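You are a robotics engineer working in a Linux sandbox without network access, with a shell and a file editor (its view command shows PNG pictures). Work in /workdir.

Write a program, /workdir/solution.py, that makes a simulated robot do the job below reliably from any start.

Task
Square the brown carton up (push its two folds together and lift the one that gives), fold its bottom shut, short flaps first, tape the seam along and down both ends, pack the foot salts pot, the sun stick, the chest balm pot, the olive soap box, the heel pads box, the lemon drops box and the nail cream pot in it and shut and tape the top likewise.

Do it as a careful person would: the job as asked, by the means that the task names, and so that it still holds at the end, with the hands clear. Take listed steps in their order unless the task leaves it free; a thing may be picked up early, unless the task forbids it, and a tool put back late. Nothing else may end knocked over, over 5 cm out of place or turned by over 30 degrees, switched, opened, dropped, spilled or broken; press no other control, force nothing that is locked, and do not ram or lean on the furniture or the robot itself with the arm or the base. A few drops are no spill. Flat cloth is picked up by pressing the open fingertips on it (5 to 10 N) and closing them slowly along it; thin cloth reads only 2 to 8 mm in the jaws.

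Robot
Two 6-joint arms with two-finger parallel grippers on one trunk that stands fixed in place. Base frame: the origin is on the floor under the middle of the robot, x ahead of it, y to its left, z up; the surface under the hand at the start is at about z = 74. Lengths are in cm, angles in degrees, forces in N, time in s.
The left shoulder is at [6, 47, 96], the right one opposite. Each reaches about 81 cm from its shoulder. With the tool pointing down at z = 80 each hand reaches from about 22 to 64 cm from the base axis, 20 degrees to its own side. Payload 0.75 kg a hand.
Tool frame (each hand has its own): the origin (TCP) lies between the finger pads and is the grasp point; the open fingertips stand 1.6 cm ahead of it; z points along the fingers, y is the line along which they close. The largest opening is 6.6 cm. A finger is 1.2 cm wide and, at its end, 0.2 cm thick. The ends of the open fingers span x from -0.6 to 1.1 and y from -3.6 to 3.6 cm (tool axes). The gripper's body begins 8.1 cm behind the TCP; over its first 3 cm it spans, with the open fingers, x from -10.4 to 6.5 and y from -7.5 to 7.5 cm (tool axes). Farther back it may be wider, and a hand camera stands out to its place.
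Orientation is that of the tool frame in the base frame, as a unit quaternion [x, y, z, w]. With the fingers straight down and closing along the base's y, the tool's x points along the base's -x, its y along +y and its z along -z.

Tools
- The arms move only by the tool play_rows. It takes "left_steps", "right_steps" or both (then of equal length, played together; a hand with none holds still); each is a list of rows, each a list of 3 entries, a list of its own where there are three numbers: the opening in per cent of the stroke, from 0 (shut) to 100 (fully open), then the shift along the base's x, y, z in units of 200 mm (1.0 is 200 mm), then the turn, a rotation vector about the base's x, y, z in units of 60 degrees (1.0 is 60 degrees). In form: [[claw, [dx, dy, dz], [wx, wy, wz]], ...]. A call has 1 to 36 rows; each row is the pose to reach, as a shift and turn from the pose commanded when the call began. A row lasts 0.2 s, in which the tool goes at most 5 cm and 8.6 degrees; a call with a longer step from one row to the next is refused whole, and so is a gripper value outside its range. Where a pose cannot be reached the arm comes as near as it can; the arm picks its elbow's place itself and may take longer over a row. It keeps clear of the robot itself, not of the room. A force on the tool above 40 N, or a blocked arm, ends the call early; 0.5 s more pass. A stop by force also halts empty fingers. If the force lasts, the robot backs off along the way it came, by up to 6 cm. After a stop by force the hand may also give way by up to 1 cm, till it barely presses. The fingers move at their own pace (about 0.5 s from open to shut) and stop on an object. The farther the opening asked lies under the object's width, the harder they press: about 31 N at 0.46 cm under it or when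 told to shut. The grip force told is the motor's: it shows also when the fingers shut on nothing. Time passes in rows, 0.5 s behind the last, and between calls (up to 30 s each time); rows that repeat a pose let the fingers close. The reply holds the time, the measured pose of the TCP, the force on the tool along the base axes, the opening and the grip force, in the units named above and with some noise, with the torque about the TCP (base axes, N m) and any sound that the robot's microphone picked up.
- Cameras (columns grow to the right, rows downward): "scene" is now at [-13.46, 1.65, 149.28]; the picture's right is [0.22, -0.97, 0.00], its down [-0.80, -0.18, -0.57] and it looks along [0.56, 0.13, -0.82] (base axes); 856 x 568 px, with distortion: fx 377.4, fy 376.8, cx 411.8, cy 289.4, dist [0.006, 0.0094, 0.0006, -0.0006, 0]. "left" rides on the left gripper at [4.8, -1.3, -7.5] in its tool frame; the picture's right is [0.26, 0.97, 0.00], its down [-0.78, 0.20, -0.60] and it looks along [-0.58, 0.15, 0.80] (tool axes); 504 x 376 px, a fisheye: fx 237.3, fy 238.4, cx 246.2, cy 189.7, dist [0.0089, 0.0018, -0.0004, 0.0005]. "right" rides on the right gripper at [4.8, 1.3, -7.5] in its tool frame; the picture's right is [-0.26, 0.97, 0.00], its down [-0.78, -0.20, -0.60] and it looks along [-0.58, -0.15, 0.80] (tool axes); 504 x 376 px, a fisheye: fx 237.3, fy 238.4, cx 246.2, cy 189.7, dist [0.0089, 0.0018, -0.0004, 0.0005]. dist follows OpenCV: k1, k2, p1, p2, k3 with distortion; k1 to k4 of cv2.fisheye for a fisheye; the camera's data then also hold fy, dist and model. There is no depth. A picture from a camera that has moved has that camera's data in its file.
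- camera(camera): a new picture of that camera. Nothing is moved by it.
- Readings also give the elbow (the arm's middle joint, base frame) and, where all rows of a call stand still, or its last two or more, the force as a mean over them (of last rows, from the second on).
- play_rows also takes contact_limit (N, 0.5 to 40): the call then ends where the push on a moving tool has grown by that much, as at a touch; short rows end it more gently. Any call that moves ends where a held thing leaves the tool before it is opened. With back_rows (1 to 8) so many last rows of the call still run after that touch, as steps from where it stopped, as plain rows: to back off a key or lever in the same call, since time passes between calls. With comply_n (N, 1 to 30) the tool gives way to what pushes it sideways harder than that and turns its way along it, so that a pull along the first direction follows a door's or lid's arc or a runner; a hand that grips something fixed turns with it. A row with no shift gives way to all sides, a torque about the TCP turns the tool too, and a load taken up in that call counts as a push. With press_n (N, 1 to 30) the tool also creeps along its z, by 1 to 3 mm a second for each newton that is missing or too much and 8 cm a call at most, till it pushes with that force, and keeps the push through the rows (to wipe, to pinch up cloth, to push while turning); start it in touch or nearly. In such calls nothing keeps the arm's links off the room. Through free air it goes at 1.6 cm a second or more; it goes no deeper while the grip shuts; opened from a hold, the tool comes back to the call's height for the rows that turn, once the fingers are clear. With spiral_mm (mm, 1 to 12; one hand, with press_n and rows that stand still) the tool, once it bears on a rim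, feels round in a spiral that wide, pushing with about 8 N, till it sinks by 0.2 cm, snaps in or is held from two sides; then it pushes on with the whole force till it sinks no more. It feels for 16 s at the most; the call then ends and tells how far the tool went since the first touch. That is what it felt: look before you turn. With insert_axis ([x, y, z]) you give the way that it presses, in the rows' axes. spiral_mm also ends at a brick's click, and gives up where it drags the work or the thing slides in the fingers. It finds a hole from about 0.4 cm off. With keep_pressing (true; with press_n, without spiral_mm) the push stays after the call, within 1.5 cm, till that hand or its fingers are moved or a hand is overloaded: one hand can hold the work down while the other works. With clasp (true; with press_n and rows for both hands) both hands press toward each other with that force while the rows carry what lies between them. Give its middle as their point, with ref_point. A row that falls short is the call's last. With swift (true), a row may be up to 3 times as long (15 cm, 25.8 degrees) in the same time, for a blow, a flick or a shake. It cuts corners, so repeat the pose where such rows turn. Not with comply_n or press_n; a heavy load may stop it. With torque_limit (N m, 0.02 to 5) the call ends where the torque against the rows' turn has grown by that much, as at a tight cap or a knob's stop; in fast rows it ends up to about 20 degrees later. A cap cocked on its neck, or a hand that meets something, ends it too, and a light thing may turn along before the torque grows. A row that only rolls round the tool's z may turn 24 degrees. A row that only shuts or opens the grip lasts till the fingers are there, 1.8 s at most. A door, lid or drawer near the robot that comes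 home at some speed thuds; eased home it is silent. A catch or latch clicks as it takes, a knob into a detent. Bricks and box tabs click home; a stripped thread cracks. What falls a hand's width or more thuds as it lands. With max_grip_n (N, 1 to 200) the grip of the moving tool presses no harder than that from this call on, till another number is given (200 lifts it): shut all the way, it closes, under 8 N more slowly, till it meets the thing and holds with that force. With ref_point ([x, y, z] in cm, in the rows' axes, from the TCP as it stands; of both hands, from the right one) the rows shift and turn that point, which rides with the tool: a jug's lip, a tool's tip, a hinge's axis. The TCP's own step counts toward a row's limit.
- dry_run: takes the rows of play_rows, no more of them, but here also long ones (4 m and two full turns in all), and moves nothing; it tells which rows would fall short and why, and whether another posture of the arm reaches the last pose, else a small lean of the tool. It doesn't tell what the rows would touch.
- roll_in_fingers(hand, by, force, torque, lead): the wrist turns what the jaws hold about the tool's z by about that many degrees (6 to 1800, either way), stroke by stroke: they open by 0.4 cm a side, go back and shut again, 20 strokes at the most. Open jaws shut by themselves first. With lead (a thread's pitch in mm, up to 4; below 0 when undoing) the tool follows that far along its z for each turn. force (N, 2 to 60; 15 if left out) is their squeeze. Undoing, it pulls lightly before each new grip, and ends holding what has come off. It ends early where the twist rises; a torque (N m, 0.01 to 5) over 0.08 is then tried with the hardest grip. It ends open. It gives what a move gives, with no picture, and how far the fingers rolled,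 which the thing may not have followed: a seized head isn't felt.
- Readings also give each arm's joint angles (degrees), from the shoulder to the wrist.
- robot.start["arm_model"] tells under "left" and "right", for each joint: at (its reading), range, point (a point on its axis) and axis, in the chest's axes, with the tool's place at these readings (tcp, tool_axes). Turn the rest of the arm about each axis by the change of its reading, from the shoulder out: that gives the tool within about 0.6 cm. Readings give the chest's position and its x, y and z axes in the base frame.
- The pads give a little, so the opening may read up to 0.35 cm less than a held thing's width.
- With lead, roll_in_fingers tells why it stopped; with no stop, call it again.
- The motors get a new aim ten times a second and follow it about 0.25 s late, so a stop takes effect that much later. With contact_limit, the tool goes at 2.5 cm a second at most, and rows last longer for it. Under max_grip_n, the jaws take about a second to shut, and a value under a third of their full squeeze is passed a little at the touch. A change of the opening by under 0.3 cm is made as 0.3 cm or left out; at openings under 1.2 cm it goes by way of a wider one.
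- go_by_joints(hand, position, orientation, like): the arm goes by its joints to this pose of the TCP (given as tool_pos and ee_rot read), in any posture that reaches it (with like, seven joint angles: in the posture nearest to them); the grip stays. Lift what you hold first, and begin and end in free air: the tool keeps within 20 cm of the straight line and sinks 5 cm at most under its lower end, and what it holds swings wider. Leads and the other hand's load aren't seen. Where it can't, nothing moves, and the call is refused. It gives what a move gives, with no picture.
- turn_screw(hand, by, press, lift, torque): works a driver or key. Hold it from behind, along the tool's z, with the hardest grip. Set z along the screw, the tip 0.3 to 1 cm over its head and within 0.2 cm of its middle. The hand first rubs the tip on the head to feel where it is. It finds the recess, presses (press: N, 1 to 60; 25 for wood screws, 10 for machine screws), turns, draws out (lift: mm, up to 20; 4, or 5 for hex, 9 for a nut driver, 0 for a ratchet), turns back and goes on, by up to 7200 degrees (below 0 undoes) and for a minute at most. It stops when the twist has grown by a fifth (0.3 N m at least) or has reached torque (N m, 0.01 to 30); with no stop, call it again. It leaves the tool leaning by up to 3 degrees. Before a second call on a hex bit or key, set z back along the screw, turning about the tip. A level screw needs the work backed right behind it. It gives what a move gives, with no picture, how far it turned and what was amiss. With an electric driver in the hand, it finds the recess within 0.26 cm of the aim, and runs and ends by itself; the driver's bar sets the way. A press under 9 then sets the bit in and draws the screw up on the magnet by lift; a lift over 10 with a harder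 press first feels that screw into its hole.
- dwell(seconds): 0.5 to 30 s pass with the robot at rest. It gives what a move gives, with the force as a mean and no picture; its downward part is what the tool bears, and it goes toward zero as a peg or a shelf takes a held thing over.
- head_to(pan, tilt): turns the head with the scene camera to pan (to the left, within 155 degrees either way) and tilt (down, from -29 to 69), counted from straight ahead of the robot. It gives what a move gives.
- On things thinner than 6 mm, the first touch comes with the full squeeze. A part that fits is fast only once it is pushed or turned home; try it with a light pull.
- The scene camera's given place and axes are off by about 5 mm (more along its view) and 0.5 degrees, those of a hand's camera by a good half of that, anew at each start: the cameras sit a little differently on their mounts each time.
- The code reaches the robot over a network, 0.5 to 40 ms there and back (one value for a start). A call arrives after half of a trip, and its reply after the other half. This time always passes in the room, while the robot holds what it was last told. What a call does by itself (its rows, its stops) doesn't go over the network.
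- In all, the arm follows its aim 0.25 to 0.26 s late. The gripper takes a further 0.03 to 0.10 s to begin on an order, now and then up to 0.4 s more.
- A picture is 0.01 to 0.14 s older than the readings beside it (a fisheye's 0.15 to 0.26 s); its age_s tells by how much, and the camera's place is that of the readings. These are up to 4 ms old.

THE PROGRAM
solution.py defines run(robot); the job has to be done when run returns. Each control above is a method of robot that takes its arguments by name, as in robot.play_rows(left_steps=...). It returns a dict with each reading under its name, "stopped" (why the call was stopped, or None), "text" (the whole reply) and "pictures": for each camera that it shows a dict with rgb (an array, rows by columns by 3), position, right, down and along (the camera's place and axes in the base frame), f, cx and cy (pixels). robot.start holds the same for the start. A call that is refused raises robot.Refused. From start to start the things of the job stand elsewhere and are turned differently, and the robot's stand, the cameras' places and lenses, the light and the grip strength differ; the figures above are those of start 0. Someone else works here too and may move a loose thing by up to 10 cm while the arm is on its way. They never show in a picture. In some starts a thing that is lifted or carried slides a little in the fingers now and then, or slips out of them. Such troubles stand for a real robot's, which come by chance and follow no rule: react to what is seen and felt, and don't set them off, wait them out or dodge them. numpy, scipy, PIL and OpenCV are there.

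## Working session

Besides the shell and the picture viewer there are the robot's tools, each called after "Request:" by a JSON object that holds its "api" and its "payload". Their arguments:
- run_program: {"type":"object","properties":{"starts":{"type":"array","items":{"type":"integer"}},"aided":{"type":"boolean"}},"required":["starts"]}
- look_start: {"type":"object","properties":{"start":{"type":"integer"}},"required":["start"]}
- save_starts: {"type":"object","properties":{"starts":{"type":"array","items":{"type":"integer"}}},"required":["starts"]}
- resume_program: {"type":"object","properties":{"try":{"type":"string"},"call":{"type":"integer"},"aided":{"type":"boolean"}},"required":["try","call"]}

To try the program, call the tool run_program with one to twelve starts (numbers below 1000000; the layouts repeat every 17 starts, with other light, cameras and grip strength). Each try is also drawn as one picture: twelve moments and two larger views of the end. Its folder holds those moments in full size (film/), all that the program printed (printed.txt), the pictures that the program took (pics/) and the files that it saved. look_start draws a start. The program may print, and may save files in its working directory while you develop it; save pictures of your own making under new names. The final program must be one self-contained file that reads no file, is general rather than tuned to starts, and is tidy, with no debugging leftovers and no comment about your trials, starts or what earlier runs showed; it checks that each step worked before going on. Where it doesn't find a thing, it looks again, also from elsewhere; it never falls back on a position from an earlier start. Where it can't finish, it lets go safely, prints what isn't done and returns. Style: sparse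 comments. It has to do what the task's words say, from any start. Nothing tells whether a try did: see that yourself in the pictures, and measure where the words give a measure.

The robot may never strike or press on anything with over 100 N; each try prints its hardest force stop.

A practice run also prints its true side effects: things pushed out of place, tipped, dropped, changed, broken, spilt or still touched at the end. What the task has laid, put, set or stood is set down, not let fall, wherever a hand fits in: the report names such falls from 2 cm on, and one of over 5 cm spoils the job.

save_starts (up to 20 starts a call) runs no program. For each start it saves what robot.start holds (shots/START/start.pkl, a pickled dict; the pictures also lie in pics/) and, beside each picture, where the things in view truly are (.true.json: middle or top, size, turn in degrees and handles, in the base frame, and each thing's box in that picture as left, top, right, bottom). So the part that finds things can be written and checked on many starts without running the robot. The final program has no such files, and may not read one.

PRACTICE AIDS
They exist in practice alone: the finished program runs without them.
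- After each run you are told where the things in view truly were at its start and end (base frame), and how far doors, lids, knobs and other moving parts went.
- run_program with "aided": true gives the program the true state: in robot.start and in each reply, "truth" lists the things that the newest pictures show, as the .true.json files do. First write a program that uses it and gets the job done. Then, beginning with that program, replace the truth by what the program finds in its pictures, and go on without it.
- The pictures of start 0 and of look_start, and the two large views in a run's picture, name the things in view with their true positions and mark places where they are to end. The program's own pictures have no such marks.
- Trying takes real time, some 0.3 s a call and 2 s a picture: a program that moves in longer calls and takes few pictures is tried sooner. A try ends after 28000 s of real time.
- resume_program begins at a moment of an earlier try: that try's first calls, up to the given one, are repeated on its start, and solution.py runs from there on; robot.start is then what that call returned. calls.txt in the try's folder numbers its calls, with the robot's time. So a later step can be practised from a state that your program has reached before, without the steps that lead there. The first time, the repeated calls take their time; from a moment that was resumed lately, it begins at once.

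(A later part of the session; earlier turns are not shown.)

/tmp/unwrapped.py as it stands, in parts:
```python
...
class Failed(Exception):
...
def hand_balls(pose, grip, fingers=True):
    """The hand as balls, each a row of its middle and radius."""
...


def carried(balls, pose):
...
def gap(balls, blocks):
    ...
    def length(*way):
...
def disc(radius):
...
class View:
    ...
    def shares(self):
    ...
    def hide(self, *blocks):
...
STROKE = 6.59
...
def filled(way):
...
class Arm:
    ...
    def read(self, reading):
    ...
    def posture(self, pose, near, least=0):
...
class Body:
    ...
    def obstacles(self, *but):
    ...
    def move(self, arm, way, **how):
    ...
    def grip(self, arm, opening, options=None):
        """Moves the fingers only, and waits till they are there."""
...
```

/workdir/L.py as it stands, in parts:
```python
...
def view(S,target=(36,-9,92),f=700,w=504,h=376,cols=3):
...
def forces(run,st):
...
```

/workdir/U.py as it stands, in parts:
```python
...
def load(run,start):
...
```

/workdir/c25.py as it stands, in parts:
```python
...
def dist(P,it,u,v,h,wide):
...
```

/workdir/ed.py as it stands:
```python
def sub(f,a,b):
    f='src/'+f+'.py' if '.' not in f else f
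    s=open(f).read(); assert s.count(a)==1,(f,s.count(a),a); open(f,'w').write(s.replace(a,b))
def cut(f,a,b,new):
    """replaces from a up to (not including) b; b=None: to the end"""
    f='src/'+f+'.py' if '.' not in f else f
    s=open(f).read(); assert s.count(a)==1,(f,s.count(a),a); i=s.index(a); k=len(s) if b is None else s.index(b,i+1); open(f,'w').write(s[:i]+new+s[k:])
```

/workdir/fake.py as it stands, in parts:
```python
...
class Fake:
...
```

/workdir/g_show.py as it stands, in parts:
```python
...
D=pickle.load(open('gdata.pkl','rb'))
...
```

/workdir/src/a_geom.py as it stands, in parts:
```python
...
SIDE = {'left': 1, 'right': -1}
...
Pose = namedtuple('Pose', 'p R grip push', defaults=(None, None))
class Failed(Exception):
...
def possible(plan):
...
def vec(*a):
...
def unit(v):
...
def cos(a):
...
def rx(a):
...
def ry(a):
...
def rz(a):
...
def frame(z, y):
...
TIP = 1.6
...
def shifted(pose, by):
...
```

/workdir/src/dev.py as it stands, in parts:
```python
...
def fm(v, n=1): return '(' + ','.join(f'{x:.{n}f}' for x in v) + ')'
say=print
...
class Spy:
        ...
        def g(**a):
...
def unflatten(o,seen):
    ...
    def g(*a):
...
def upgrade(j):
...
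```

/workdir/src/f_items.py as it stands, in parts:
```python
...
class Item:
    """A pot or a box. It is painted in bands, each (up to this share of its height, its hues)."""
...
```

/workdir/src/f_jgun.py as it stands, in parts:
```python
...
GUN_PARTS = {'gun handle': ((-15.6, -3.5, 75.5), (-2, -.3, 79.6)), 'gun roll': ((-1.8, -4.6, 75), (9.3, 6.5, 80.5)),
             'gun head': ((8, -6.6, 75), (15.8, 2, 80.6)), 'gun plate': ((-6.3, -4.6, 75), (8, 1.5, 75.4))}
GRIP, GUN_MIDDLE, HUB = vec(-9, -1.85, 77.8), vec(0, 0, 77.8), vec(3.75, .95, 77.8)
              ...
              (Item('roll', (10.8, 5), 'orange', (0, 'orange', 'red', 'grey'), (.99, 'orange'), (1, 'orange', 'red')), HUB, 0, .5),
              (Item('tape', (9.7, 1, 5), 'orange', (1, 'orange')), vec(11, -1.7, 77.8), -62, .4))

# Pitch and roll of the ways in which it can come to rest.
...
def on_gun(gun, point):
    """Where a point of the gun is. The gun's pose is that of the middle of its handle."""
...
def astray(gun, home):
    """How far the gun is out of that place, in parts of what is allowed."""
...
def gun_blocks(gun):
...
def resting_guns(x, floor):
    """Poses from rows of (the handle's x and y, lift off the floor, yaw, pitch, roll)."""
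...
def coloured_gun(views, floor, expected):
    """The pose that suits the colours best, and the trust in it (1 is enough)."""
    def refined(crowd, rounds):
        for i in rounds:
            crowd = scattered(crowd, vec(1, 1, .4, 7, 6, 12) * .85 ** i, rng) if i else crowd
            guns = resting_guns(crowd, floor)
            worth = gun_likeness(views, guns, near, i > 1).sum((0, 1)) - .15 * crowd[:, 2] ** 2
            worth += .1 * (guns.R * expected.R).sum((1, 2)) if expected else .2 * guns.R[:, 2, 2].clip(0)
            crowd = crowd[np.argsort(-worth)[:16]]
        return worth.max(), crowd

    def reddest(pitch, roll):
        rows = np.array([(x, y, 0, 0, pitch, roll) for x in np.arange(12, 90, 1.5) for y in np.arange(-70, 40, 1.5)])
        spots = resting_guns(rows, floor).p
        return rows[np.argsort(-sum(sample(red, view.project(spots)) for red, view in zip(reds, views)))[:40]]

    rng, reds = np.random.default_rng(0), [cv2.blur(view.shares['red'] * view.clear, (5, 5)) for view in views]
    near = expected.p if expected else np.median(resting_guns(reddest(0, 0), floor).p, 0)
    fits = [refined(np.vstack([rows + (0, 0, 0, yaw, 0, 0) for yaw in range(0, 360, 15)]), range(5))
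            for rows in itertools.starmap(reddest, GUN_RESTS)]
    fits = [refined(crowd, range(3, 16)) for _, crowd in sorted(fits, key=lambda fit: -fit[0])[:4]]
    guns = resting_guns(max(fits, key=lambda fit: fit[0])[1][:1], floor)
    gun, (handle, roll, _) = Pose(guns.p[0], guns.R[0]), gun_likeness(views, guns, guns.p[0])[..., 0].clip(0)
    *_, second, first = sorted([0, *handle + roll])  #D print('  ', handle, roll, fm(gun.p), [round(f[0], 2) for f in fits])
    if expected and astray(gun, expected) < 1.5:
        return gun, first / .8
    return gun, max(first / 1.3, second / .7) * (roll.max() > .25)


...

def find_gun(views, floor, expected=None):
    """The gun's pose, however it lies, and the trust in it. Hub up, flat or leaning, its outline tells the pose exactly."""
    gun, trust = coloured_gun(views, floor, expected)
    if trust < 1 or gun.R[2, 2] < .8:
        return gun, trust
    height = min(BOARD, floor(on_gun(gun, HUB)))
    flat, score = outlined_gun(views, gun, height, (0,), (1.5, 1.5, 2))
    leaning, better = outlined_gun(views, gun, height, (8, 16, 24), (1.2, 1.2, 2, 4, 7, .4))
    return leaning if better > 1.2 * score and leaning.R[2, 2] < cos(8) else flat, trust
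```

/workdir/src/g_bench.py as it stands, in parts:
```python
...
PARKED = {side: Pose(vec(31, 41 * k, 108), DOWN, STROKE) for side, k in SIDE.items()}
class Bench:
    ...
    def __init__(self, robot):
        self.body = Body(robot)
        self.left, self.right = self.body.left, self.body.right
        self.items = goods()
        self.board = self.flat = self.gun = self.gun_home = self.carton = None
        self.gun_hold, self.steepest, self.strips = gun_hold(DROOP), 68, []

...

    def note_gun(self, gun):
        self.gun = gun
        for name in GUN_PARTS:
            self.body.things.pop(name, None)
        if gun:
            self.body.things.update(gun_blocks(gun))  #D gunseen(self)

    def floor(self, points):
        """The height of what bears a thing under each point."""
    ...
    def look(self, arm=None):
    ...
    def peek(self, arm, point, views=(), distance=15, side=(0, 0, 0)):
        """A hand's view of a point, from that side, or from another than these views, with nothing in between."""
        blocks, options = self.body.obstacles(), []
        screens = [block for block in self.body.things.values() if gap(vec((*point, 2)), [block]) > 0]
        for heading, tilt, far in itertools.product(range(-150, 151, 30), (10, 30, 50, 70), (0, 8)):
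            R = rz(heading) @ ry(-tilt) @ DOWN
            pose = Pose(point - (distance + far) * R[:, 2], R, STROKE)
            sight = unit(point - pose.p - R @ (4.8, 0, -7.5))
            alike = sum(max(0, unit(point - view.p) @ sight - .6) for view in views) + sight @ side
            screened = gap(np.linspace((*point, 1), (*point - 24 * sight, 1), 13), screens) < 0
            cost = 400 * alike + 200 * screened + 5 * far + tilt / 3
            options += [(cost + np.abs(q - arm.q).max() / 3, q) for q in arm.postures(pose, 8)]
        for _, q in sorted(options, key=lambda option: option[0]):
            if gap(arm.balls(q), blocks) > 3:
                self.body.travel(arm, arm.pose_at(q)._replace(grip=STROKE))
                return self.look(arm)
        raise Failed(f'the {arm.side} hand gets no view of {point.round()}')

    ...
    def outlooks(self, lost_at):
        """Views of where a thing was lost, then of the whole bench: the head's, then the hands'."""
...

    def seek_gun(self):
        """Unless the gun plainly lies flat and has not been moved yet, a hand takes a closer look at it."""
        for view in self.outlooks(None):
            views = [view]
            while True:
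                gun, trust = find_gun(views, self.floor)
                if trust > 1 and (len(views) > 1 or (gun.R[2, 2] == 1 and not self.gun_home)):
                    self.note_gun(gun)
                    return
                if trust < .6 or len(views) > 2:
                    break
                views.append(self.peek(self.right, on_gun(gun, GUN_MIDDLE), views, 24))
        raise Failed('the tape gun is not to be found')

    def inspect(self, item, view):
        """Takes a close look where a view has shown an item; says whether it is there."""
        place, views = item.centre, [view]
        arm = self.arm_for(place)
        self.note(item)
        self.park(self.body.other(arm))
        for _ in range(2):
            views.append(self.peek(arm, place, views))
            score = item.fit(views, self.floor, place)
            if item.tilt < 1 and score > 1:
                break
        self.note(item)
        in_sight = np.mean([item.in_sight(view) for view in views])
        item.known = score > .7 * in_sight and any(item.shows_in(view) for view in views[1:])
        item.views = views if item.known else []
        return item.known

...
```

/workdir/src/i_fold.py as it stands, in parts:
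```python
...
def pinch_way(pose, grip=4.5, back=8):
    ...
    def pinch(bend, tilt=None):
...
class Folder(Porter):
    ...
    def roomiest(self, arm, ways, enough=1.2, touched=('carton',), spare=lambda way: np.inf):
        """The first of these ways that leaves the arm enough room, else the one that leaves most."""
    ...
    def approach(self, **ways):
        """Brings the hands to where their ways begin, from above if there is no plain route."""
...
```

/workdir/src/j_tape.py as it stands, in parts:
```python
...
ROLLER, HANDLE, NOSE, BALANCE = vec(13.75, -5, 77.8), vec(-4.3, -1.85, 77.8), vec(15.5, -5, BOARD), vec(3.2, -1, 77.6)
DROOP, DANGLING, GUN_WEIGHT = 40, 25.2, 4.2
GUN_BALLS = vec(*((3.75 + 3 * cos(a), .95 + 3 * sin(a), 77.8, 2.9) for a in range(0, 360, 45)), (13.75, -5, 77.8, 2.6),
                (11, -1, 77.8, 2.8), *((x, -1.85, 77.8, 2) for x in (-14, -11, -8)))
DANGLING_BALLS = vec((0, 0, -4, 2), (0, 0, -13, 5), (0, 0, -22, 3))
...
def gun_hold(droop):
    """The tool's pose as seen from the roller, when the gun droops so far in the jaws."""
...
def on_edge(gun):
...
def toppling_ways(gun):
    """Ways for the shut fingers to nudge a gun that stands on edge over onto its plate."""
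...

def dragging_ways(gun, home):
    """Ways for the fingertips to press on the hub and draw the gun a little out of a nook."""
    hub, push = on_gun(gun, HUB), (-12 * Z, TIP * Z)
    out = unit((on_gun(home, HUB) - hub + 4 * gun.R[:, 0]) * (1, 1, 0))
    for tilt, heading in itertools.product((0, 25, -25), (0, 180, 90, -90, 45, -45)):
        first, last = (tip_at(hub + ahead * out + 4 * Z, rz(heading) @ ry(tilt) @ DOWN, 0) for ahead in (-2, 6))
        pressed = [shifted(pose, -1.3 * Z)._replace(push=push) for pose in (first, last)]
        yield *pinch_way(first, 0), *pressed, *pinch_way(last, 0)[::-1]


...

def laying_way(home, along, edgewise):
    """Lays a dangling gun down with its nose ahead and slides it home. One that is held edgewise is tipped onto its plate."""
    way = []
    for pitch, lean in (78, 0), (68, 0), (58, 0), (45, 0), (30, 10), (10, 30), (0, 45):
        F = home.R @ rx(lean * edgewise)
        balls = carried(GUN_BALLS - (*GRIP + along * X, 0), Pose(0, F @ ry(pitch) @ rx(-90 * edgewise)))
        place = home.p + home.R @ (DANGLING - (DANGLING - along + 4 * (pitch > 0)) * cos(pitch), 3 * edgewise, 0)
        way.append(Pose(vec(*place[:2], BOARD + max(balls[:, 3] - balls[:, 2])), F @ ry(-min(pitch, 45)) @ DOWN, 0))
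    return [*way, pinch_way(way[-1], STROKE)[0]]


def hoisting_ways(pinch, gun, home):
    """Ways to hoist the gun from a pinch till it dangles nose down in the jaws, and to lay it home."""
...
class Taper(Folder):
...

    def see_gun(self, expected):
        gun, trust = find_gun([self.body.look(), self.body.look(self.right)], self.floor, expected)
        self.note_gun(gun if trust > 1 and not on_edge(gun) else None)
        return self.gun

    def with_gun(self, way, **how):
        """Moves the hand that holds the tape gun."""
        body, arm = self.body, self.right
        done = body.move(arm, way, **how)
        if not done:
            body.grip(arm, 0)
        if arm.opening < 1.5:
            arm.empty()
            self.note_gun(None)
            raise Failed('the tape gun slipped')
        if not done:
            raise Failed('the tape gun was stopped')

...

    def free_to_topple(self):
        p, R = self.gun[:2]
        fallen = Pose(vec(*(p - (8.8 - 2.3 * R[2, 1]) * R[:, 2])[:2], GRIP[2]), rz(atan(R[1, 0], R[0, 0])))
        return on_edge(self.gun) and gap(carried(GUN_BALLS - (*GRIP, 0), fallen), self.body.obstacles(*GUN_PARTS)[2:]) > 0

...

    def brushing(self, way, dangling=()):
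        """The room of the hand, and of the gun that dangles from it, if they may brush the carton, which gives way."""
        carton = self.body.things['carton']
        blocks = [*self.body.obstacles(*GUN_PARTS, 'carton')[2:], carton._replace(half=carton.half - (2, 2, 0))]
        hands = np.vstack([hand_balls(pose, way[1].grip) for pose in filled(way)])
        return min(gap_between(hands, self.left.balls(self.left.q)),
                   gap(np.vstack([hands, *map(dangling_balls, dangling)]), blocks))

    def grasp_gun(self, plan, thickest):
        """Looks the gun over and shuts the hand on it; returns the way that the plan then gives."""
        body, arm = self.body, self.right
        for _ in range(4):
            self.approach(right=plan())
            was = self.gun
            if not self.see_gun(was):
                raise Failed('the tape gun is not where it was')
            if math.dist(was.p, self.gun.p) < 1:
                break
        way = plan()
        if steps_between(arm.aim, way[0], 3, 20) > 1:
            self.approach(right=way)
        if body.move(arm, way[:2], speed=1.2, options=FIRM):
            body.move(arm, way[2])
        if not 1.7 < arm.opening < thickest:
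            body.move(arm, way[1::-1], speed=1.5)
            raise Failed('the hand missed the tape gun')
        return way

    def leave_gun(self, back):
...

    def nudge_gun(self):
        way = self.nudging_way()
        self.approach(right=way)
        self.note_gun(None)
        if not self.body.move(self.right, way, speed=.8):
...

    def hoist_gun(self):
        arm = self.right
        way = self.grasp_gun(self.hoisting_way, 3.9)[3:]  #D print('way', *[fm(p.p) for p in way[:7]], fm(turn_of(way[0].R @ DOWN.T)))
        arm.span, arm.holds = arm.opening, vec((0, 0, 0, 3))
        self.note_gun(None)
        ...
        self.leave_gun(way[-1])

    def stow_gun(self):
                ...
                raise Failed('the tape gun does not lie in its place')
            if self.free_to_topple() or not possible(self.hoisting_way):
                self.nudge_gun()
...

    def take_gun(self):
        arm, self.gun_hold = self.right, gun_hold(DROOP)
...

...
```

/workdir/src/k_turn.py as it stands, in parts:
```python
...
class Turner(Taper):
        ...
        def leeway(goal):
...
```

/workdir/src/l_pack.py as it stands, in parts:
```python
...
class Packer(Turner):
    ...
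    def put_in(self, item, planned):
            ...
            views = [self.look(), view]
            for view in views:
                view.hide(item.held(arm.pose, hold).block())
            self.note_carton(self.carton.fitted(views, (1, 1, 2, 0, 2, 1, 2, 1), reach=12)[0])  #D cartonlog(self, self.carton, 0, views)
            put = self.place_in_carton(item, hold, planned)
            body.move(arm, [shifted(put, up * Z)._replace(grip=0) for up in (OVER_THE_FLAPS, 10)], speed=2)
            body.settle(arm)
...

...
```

View /workdir/v/a.png

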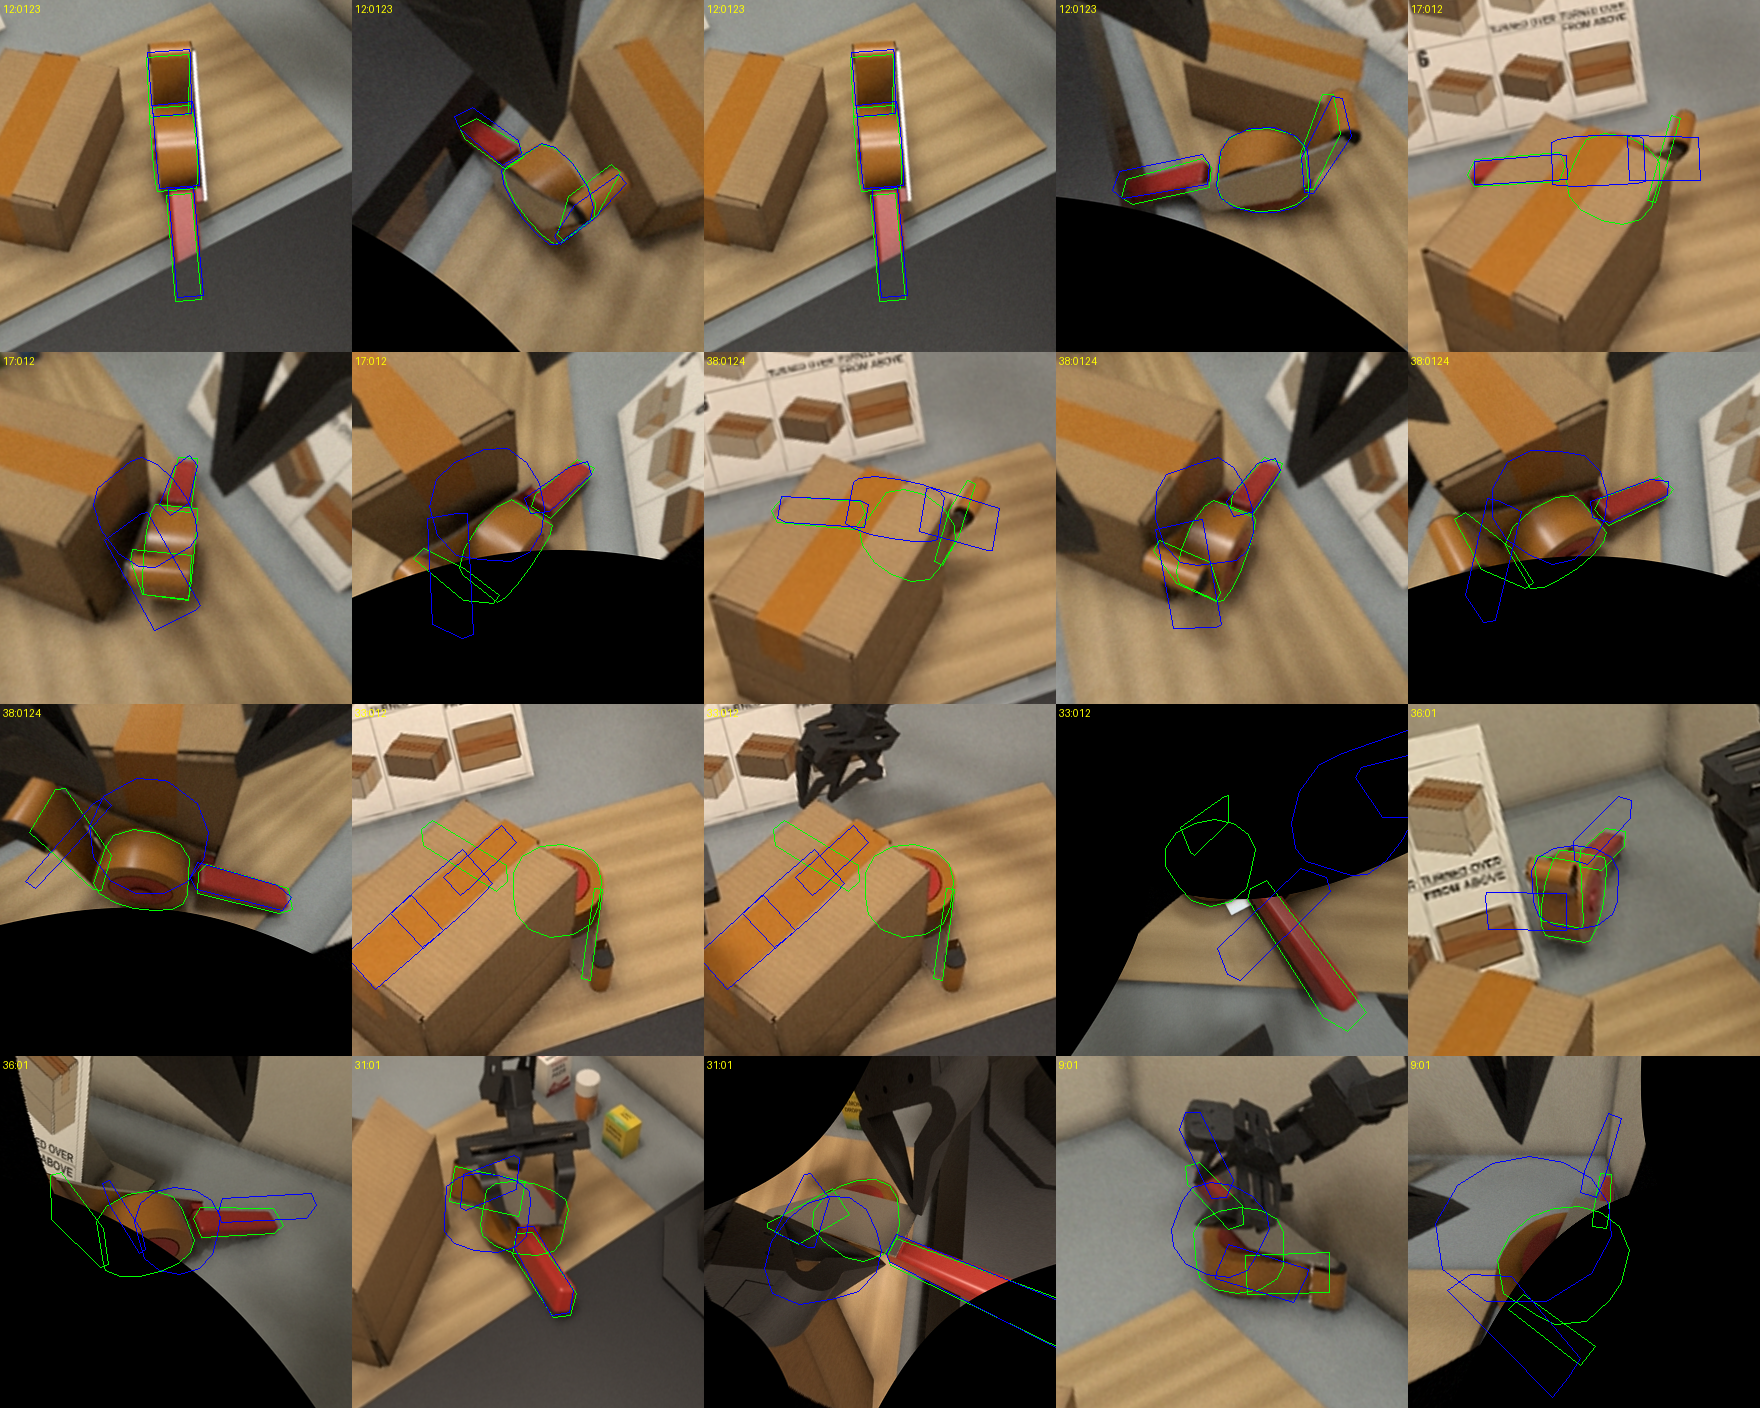

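```bash
cd /workdir && grep -n "things\['carton'\]" src/[a-m]_*.py | cut -c1-190; sed -n '/    def block/,/^$/p' src/f_shell.py; sed -n '/def roomiest/,/^$/p;/def approach/,/^$/p' src/*.py; python - <<'E'
from ed import *
sub('f_jgun',"""vec(11, -1.7, 77.8), -62, .4))
""","""vec(10.7, -1.4, 77.8), -66, .4),
              (Item('roller', (2.8, 5), 'orange', (1, 'orange')), vec(13.75, -5, 77.8), 0, .25))
""")
sub('f_jgun',"(handle, roll, _) =","(handle, roll, *_) =")
sub('f_jgun',"def find_gun(views, floor, expected=None):","def find_gun(views, floor, screen, expected=None):")
sub('f_jgun',"    gun, trust = coloured_gun(views, floor, expected)","""    for view in views:
        red = view.clear & cv2.dilate(np.uint8(view.shares['red'] > .5), disc(4))
        view.hide(screen)
        view.clear |= red
    gun, trust = coloured_gun(views, floor, expected)""")
E
time python g_eval.py
```

```text
src/g_bench.py:56:        self.body.things['carton'] = Block(vec(*flat[:2], BOARD), rz(flat[2]), vec(12.8, 18.6, 1.4))
src/i_fold.py:107:        self.body.things['carton'] = carton.block()
src/j_tape.py:206:        carton = self.body.things['carton']
    def block(self):
        corners = (self.panels.reshape(-1, 3) - self.centre) @ self.R
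        low, high = corners.min(0) - .2, corners.max(0) + .2
        return Block(self.centre + self.R @ (low + high) / 2, self.R, (high - low) / 2)

    def roomiest(self, arm, ways, enough=1.2, touched=('carton',), spare=lambda way: np.inf):
        """The first of these ways that leaves the arm enough room, else the one that leaves most."""
        blocks, best, most = self.body.obstacles(*touched), None, 0
        for way in ways:
            room_left = min(enough, spare(way))
            if room_left > most:
                room_left = min(room_left, self.leeway(arm, way, blocks, most))
            if room_left > most:
                best, most = way, room_left
            if most == enough:
                break
        if best is None:
            raise Failed(f'the {arm.side} arm has no room at the {next(iter(touched))}')
        return best

    def approach(self, **ways):
        """Brings the hands to where their ways begin, from above if there is no plain route."""
        body = self.body
        for side, way in ways.items():
            try:
                body.travel(body.arms[side], way[0], way[1:])
            except Failed:
                body.travel(body.arms[side], shifted(way[0], 9 * Z), way)
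                body.move(body.arms[side], way[0])
        body.settle(*(body.arms[side] for side in ways))

9: s 3.0 6 t0.8! | sr 2.8 10 t0.8! | srssr 1.3 10 t2.0
31: s 5.9 178 t0.0! | sr 1.4 170 t0.0!
33: s 52.7 149 t0.8! | ss 52.6 150 t1.4! | ssr 53.3 147 t1.4!
[19.  3.  1.] of 45 8.2s
real	3m10.471s
user	6m9.422s
sys	0m2.648s
```

```bash
cd /workdir && sed -n '445,452p;498,503p;558,565p' runs/151_start8/calls.txt | cut -c1-260; cat e4.py; cat e2.py; cat e6_head.py
```

```text
445 680.2 s camera
446 680.6 s camera
447 684.3 s play_rows
448 685.7 s play_rows
449 688.3 s play_rows
450 689.3 s play_rows
451 690.0 s play_rows
452 691.2 s play_rows
498 758.1 s camera
499 761.9 s play_rows
500 763.3 s play_rows
501 767.9 s play_rows
502 768.8 s play_rows
503 769.6 s play_rows
558 866.9 s play_rows
559 868.3 s play_rows
560 876.0 s play_rows
561 882.8 s play_rows
562 890.5 s play_rows
563 894.0 s play_rows
564 896.2 s play_rows
565 897.5 s play_rows
def run(robot):
    global END,JOB
    robot=Spy(robot); j=restore(STATE,robot); JOB=j
    b=j.body; arm=j.right
    for a in (j.left,j.right): a.read(robot.start); a.grip=a.opening; a.bias=np.zeros(6); a.restart()
    j.note_gun(None); j.withdraw(); j.see_carton(); say(j.do(j.stow_gun), j.gun_astray()); j.withdraw()
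_find=Bench.find
def find_halting(j,it):
    try: return _find(j,it)
    except Failed as e:
        if HALT: save(j,'halt'); raise RuntimeError(e)
        raise
Bench.find=find_halting
def run(robot):
    global END,JOB
    robot=Spy(robot); j=restore(STATE,robot) if STATE else Job(robot); JOB=j; S=j.stages(); j.stage=getattr(j,'stage',0)
    for k,v in vars(Job(robot)).items(): vars(j).setdefault(k,v)
    if STATE and not hasattr(j,'v2'): j.stage+=(j.stage>4)+(j.stage>7)
    upgrade(j); j.v2=1; j.gun_hold=j.gun_hold or gun_hold(DROOP)
    for it in j.items: vars(it).setdefault('lost_at',None)
    if getattr(j,'fresh',0):
        j.fresh=0
        for a in (j.left,j.right): a.read(robot.start); a.grip=a.opening; a.bias=np.zeros(6); a.restart()
        j.withdraw(); j.see_carton()
    try:
        while j.stage<min(len(S),UNTIL):
            END='top' if j.stage>5 else 'bottom'; print('==',S[j.stage][0]); t=j.do(S[j.stage][1])
            if t: raise t
            j.stage+=1; save(j,f's{j.stage}')
    except Exception as e:
        import traceback; print(traceback.format_exc()); say('FAILED',j.stage,repr(e),[f.name for f in traceback.extract_tb(e.__traceback__)][1:])
    say('stage',j.stage,'call',robot.n,f'cpu {time.process_time():.0f}')
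_wg=Taper.with_gun; _play=Body.play; FREE=[False]; COUNT={}; RNG=[None]
def wg(j,way,**how):
    FREE[0]=j.right.load is not None and (how.get('speed',1)>=2 or (isinstance(way,list) and len(way)==6))
    try: return _wg(j,way,**how)
    finally: FREE[0]=False
Taper.with_gun=wg
def play(b,rows,options):
    if RNG[0] is None: RNG[0]=np.random.default_rng(int(abs(b.robot.start['pictures']['scene']['position'][1])*1000)+SEED)
    if FREE[0] and 'right' in rows[0]:
        k=COUNT.setdefault(END,int(RNG[0].integers(1,ROWS))); COUNT[END]-=len(rows); print('free rows',len(rows),k)
        if 0<k<=len(rows):
            _play(b,rows[:k],options); print('DROP',b.robot.n,fm(b.right.pose.p))
            S=b.right.sent; U=shifted(S,-5*S.R[:,2]+4*Z); _play(b,[{'right':P._replace(grip=g)} for P,g in ((S,3.4),(S,3.4),(S,3.4),(between(S,U,.5),3.4),(U,3.4),(U,3.4),(U,3.4),(U,0),(U,0),(between(S,U,.5),0),(S,0))],{})
            return _play(b,rows[k-1:],options)
    return _play(b,rows,options)
Body.play=play
_seek=Bench.seek_gun
def seek(j):
    _seek(j); save(j,f'g{j.body.robot.n}')
Bench.seek_gun=seek
ROWS=75; SEED=0
```

```bash
cd /workdir && cat > c92.py <<'E'
from L import *
F=pickle.load(open(f'runs/{sys.argv[1]}/forces.pkl','rb')) if 0 else None
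import inspect
say(open('L.py').read().split('def forces')[1][:700])
E
python c92.py 151_start8; sed -n '/^class Spy/,/^def /p' src/dev.py | head -50
```

```text
(run,st):
    F=[]
    with open(f'/workdir/runs/{run:03d}_start{st}/forces.pkl','rb') as f:
        while True:
            try: F.append(pickle.load(f))
            except EOFError: return F

class Spy:
    """dev wrapper: keeps the newest truth, logs everything"""
    def __init__(s, robot): s.merge = None; s._r = robot; s.start = robot.start; s.Refused = robot.Refused; s.T = {}; s.last = robot.start; s.n = CALL0; s.tag = ''; s.note(robot.start)
    def note(s, r):
        if r.get('truth'): s.T = {t['name'].replace('brown carton ', ''): t for t in r['truth']}
        if s.merge is not None and r.get('truth'): s.merge.update(s.T)
        if 'time_s' in r: s.last = r
    def __getattr__(s, k):
        f = getattr(s._r, k)
        def g(**a):
            r = f(**a); s.n += 1; s.note(r)
            if r.get('stopped'): print('STOP', s.n, r['stopped'][:150])
            for key in r:
                if 'reach' in key: print('SHORT', s.n, key[:10], r[key])
            if k == 'camera':
                c = r['pictures'][a['camera']]
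                with open('shots.pkl', 'ab') as o: pickle.dump((s.n, s.tag, a['camera'], {**c, 'rgb': cv2.imencode('.png', c['rgb'])[1]}, r.get('truth'), {k: v for k, v in s.last.items() if k not in ('pictures', 'text', 'truth')}), o)
            return r
        return g
def flatten(o,seen):
```

```bash
cd /workdir && sed -n '/^def pinch_way/,/^$/p;/^def tip_at/,/^$/p;/^def frame/,/^$/p;/^def possible/,/^$/p' src/[a-m]_*.py; grep -n "^FIRM\|^GENTLE\|FIRM,\|GENTLE," src/[a-m]_*.py | head -4; python - <<'E'
from ed import *
cut('j_tape',"def dragging_ways","def laying_way","""def pinching_axes(across, most):
    \"\"\"The tool's axes for pinches from above that close about this way, and a shift for each; the plainest come first.\"\"\"
    rng = np.random.default_rng(0)
    for spread, k in itertools.product(np.linspace(0, 1, 300) ** .3, (1, -1)):
        shift, lean, tilt, skew = rng.uniform(-spread, spread, 4) * most
        yield rz(skew) @ frame(-Z, k * across) @ rx(lean) @ ry(tilt), shift


def handle_pinches(gun, floor):
    \"\"\"Poses that pinch the handle by its sides, or by its top and bottom.\"\"\"
    for R, along in pinching_axes(np.cross(Z, gun.R[:, 0]), (3.5, 25, 60, 14)):
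        p = gun.p + along * gun.R[:, 0]
        if max(R[:, 1] @ gun.R) > cos(30):
            yield Pose(vec(*p[:2], max(p[2], floor + .6 + np.abs(R[2]) @ (.6, 3, TIP))), R, 0)


def roller_pinches(gun):
    level = abs(gun.R[2, 2]) > .85
    for R, _ in pinching_axes(gun.R @ (.5, .87, 0) if level else np.cross(Z, gun.R[:, 2]), (0, 22 if level else 45, 55, 20)):
        yield Pose(on_gun(gun, ROLLER + (.2, .4, 0)) + (level - .2) * Z, R, 0)


def towed(gun, heading, distance):
    \"\"\"Where the gun trails to when its roller is drawn so far, at this angle to its length.\"\"\"
    roller, R = on_gun(gun, ROLLER), rz(heading * distance / (distance + 12))
    return Pose(roller + distance * rz(heading) @ unit(gun.R[:, 0] * (1, 1, 0)) + R @ (gun.p - roller), R @ gun.R)


def towing_way(pinch, gun, goal):
    R = goal.R @ gun.R.T
    end = Pose(goal.p + R @ (pinch.p - gun.p), R @ pinch.R, 0)
    return *pinch_way(pinch, STROKE), pinch, shifted(pinch, 2.5 * Z), shifted(end, 2.5 * Z), end, pinch_way(end, STROKE, 10)[0]


""")
cut('j_tape',"    def free_to_topple","    def brushing","""    def plan_toppling(self):
        parts = list(gun_blocks(self.gun).values())
        return self.roomiest(self.right, toppling_ways(self.gun) if on_edge(self.gun) else (), .7, BRUSHED, lambda way: min(
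            self.brushing(way), *(gap(hand_balls(pose, 0), parts) + 1 for pose in filled(way[:2]))))

    def in_reach(self, pinches, opening, count):
        blocks = self.body.obstacles(*BRUSHED)
        return list(itertools.islice((pinch for pinch in pinches if self.brushing(pinch_way(pinch, opening)) > 0
                                      and self.leeway(self.right, pinch_way(pinch, opening), blocks, 0) > 0), count))

    def plan_towing(self):
        def worth(goal):
            free = gap(carried(GUN_BALLS - (*GRIP, 0), goal), self.body.obstacles(*GUN_PARTS)[2:])
            return min(free, 5) + 3 * min(free, 0) - max(0, math.dist(goal.p[:2], (40, -38)) - 8) / 2

        gun, pinches = self.gun, self.in_reach(roller_pinches(self.gun), STROKE, 12)
        goals = [towed(gun, heading, distance) for distance in (7, 12, 17) for heading in (0, 30, -30, 60, -60)]
        ways = (towing_way(pinch, gun, goal) for goal in sorted(goals, key=worth, reverse=True)[:8] for pinch in pinches)
        return self.roomiest(self.right, ways, .2, BRUSHED, self.brushing)

    def plan_hoisting(self):
        parts = list(gun_blocks(self.gun).values())[1:]
        pinches = (pinch for pinch in handle_pinches(self.gun, self.floor(self.gun.p)) if gap(hand_balls(pinch, 5.4), parts) > .3)
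        ways = (way for pinch in self.in_reach(pinches, 5.4, 8) for way in hoisting_ways(pinch, self.gun, self.gun_home))
        return self.roomiest(self.right, ways, .2, BRUSHED, lambda way: self.brushing(way, filled(way[5:10])))

""")
sub('j_tape',"DROOP, DANGLING, GUN_WEIGHT = 40, 25.2, 4.2\n","DROOP, DANGLING, GUN_WEIGHT = 40, 25.2, 4.2\nBRUSHED = *GUN_PARTS, 'carton'\n")
cut('j_tape',"    def nudge_gun","        self.approach(right=way)\n        self.note_gun(None)","""    def tow_gun(self):
        way = self.grasp_gun(self.plan_towing, 5)
        self.note_gun(None)
        self.with_gun(way[3:-1], speed=1, spin=4)
        self.body.grip(self.right, STROKE)
        self.body.move(self.right, way[-1], speed=2)

    def topple_gun(self):
        way = self.plan_toppling()
""")
sub('j_tape',"self.grasp_gun(self.hoisting_way, 3.9)","self.grasp_gun(self.plan_hoisting, 3.9)")
cut('j_tape',"            if self.free_to_topple() or","    def take_gun","""            if possible(self.plan_hoisting):
                self.hoist_gun()
            elif possible(self.plan_towing):
                self.tow_gun()
            else:
                self.topple_gun()

""")
cut('j_tape',"    def see_gun","    def with_gun","""    def see_gun(self, expected):
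        views = [self.body.look(), self.body.look(self.right), *self.gun_views]
        gun, trust = find_gun(views, self.floor, self.body.things['carton'], expected)
        self.note_gun(gun if trust > 1 else None, self.gun_views)
        return self.gun

""")
sub('j_tape',"""            body.move(arm, way[2])
        if not 1.7 < arm.opening < thickest:
            body.move(arm, way[1::-1], speed=1.5)
""","""            body.move(arm, way[2])
        self.gun_views = ()
        if not 1.7 < arm.opening < thickest:
            body.move(arm, way[1::-1], speed=1.5)
            self.note_gun(None)
""")
sub('g_bench',"""    def note_gun(self, gun):
        self.gun = gun
""","""    def note_gun(self, gun, views=()):
        self.gun, self.gun_views = gun, views if gun else ()
""")
sub('g_bench',"self.gun_hold, self.steepest, self.strips = gun_hold(DROOP), 68, []","self.gun_views, self.gun_hold, self.steepest, self.strips = (), gun_hold(DROOP), 68, []")
cut('g_bench',"    def seek_gun","    def inspect","""    def seek_gun(self):
        \"\"\"Unless the gun plainly lies flat and has not been moved yet, a hand takes two closer looks at it.\"\"\"
        for view in self.outlooks(None):
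            views = [view]
            while True:
                gun, trust = find_gun(views, self.floor, self.body.things['carton'])
                if trust > 1 and (len(views) > 2 or (gun.R[2, 2] == 1 and not self.gun_home)):
                    self.note_gun(gun, views[1:] if self.gun_home and astray(gun, self.gun_home) > .8 else ())
                    return
                if trust < .6 or len(views) > 2:
                    break
                views.append(self.peek(self.right, on_gun(gun, GUN_MIDDLE), views, 24))
        raise Failed('the tape gun is not to be found')

""")
sub('g_bench',"pose = Pose(point - (distance + far) * R[:, 2], R, STROKE)","pose = Pose(point + R @ (max(0, distance - 17), 0, -distance - far), R, STROKE)")
E
cat > c93.py <<'E'
from g_show import *
from fake import Fake
from multiprocessing import Pool
import io
def one(i):
    e=D[i]; j=unflatten(pickle.load(open(e['ck'],'rb'))[1],{}); b=j.body; b.robot=Fake({h:b.arms[h].joints for h in SIDE}); g=e['gun']; upgrade(j)
    j.left.q=j.left.posture(PARKED['left'],j.left.q)
    t=time.process_time(); s=f'{i} {fm(g.p,0)} {fm(Rotation.from_matrix(g.R).as_euler("ZYX",True),0)} '
    for _ in range(3):
        with contextlib.redirect_stdout(io.StringIO()): j.note_gun(g)
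        if possible(j.plan_hoisting): s+='H'; break
        try: w=j.plan_towing()
        except Failed: s+='TOPPLE' if possible(j.plan_toppling) else 'NONE'; break
        R=w[5].R@w[2].R.T; g=Pose(w[5].p+R@(g.p-w[2].p),R@g.R); s+=f'tow{fm(g.p[:2],0)} '
    return s+f' {time.process_time()-t:.0f}s'
if __name__=='__main__':
    with Pool(2) as p: say(*p.map(one,[int(a) for a in sys.argv[1:]] or range(len(D)),1),sep='\n')
E
time python c93.py | paste - - -
```

```text
def possible(plan):
    try:
        plan()
    except Failed:
        return False
    return True

def frame(z, y):
    z = unit(z)
    y = unit(y - z * (y @ z))
    return np.column_stack([np.cross(y, z), y, z])

def tip_at(point, R, grip=None, push=None):
    return Pose(np.asarray(point, float) - TIP * R[:, 2], R, grip, push)

def pinch_way(pose, grip=4.5, back=8):
    pose = pose._replace(grip=grip)
    return [shifted(pose, -back * pose.R[:, 2]), pose]

src/h_goods.py:6:GENTLE, FIRM = {'max_grip_n': 12}, {'max_grip_n': 200}
src/j_tape.py:277:        self.with_gun(way[5], options=FIRM, hold=2)
0 (26,-31,78) (-24,-0,-0) H 0s	1 (26,-31,78) (-28,-0,-0) H 0s	2 (49,-43,91) (-70,49,-90) H 0s
3 (37,-22,92) (-62,49,-90) H 0s	4 (24,-23,80) (-26,-13,-90) H 0s	5 (24,-16,77) (-53,-24,-90) H 1s
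6 (24,-34,78) (-20,-0,-0) H 0s	7 (26,-17,77) (-33,-24,-90) H 0s	8 (72,-48,77) (174,-24,-90) tow(55,-46) H 0s
9 (71,-61,76) (170,-4,-179) tow(55,-58) H 4s	10 (22,-21,77) (-25,-27,-90) tow(35,-30) H 0s	11 (21,-22,78) (-71,-0,-0) tow(27,-35) H 0s
12 (22,-21,77) (-25,-27,-90) tow(35,-30) H 0s	13 (22,-23,78) (-69,-0,-0) tow(28,-37) H 1s	14 (29,-26,78) (-68,-0,-0) H 0s
15 (19,-24,84) (-40,7,-90) H 0s	16 (72,-46,77) (141,-21,-90) tow(60,-41) H 1s	17 (55,-14,78) (-124,-21,-90) H 0s
18 (34,-38,78) (1,-0,-0) H 0s	19 (38,-29,92) (-55,49,-90) H 0s	20 (24,-36,78) (-17,-0,-0) H 0s
21 (35,-38,78) (1,-0,-0) H 0s	22 (58,-28,77) (-166,-24,-90) H 0s	23 (57,-25,78) (-177,-21,-53) H 0s
24 (29,-35,78) (-21,-0,-0) H 0s	25 (41,-48,78) (1,-0,-0) H 0s	26 (76,-37,77) (167,-21,-90) tow(60,-36) H 0s
27 (72,-52,77) (136,-21,-90) tow(59,-43) H 0s	28 (81,-45,77) (116,-0,-0) NONE 1s	29 (17,-26,85) (-32,7,-90) H 2s
30 (18,-26,84) (-31,7,-90) H 1s	31 (19,-26,85) (-15,20,-160) H 3s	32 (54,-18,77) (-132,-24,-90) tow(42,-30) tow(37,-36) tow(33,-38)  11s
33 (49,-14,78) (-148,-0,-0) tow(40,-20) tow(40,-27) H 4s	34 (50,-15,78) (-156,-0,-0) H 1s	35 (27,-44,77) (1,-4,-179) H 0s
36 (75,-48,77) (136,-21,-90) tow(62,-39) H 0s	37 (79,-45,78) (126,-19,-60) NONE 1s	38 (54,-16,78) (-137,-21,-90) H 2s
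39 (76,-33,77) (178,-21,-90) tow(60,-35) H 2s	40 (75,-32,76) (146,-4,1) tow(69,-29) H 1s	41 (75,-30,76) (153,-5,-2) tow(69,-29) H 1s
42 (76,-26,77) (138,-0,-0) tow(73,-21) H 1s	43 (74,-29,77) (129,-0,-0) tow(71,-24) tow(65,-20) H 2s	44 (73,-31,77) (126,-0,-0) H 1s
real	0m21.163s
user	0m40.237s
sys	0m0.262s
```

```bash
cd /workdir && cat > c94.py <<'E'
from g_show import *
from fake import Fake
from multiprocessing import Pool
import io
def one(a):
    i,x,y,pitch,roll=a
    e=D[i]; j=unflatten(pickle.load(open(e['ck'],'rb'))[1],{}); b=j.body; b.robot=Fake({h:b.arms[h].joints for h in SIDE}); upgrade(j)
    j.left.q=j.left.posture(PARKED['left'],j.left.q); s=''
    for yaw in range(-180,180,20):
        g=resting_guns(vec((x,y,0,yaw,pitch,roll)),j.floor); g=Pose(g.p[0],g.R[0]); g=shifted(g,(g.p-on_gun(g,GUN_MIDDLE))*(1,1,0))
        with contextlib.redirect_stdout(io.StringIO()): j.note_gun(g)
        if gap(carried(GUN_BALLS - (*GRIP, 0), g), b.obstacles(*GUN_PARTS)[2:])<-1.5: s+='.'; continue
        parts = list(gun_blocks(g).values())[1:]
        P=j.in_reach((p for p in handle_pinches(g, j.floor(g.p)) if gap(hand_balls(p, 5.4), parts) > .3),5.4,8)
        s+='H' if possible(j.plan_hoisting) else ('wW' if P else 'pP')[possible(j.plan_towing)]
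    return f'{a} {s}'
if __name__=='__main__':
    with Pool(2) as p: say(*p.map(one,[(32,x,y,*r) for r in ((0,0),(-22,-90),(0,180)) for x,y in ((33,-33),(42,-36),(52,-33),(62,-38),(68,-42),(32,-48))],1),sep='\n')
E
time python c94.py
```

```text
(32, 33, -33, 0, 0) .....HHH........HH
(32, 42, -36, 0, 0) HHHH..HHHHHHHH...H
(32, 52, -33, 0, 0) .HHHHH..HHH.HHHH..
(32, 62, -38, 0, 0) HHHHHHHHHHHHH..HHH
(32, 68, -42, 0, 0) PPHHHHHHHHHHHHH.HP
(32, 32, -48, 0, 0) ..........H..P...H
(32, 33, -33, -22, -90) WWW...WWWWWW...WWW
(32, 42, -36, -22, -90) WWWWW..WWWWWWW..WW
(32, 52, -33, -22, -90) W.WWWWWWWWWWWWWWWW
(32, 62, -38, -22, -90) PPPP.WWWWWwWWWWWPP
(32, 68, -42, -22, -90) PPPPPWWWWwwwwWWPPP
(32, 32, -48, -22, -90) Ww...w........P...
(32, 33, -33, 0, 180) .HH...HHH......H..
(32, 42, -36, 0, 180) HHHHH..HHHHH....HH
(32, 52, -33, 0, 180) HHHHHHH.H.HHHH...H
(32, 62, -38, 0, 180) HHPP.PHHHHHH.HHHHH
(32, 68, -42, 0, 180) PPPPPHHHHHHHH.HHPP
(32, 32, -48, 0, 180) .H.........P..P...
real	2m30.781s
user	4m54.278s
sys	0m0.421s
```

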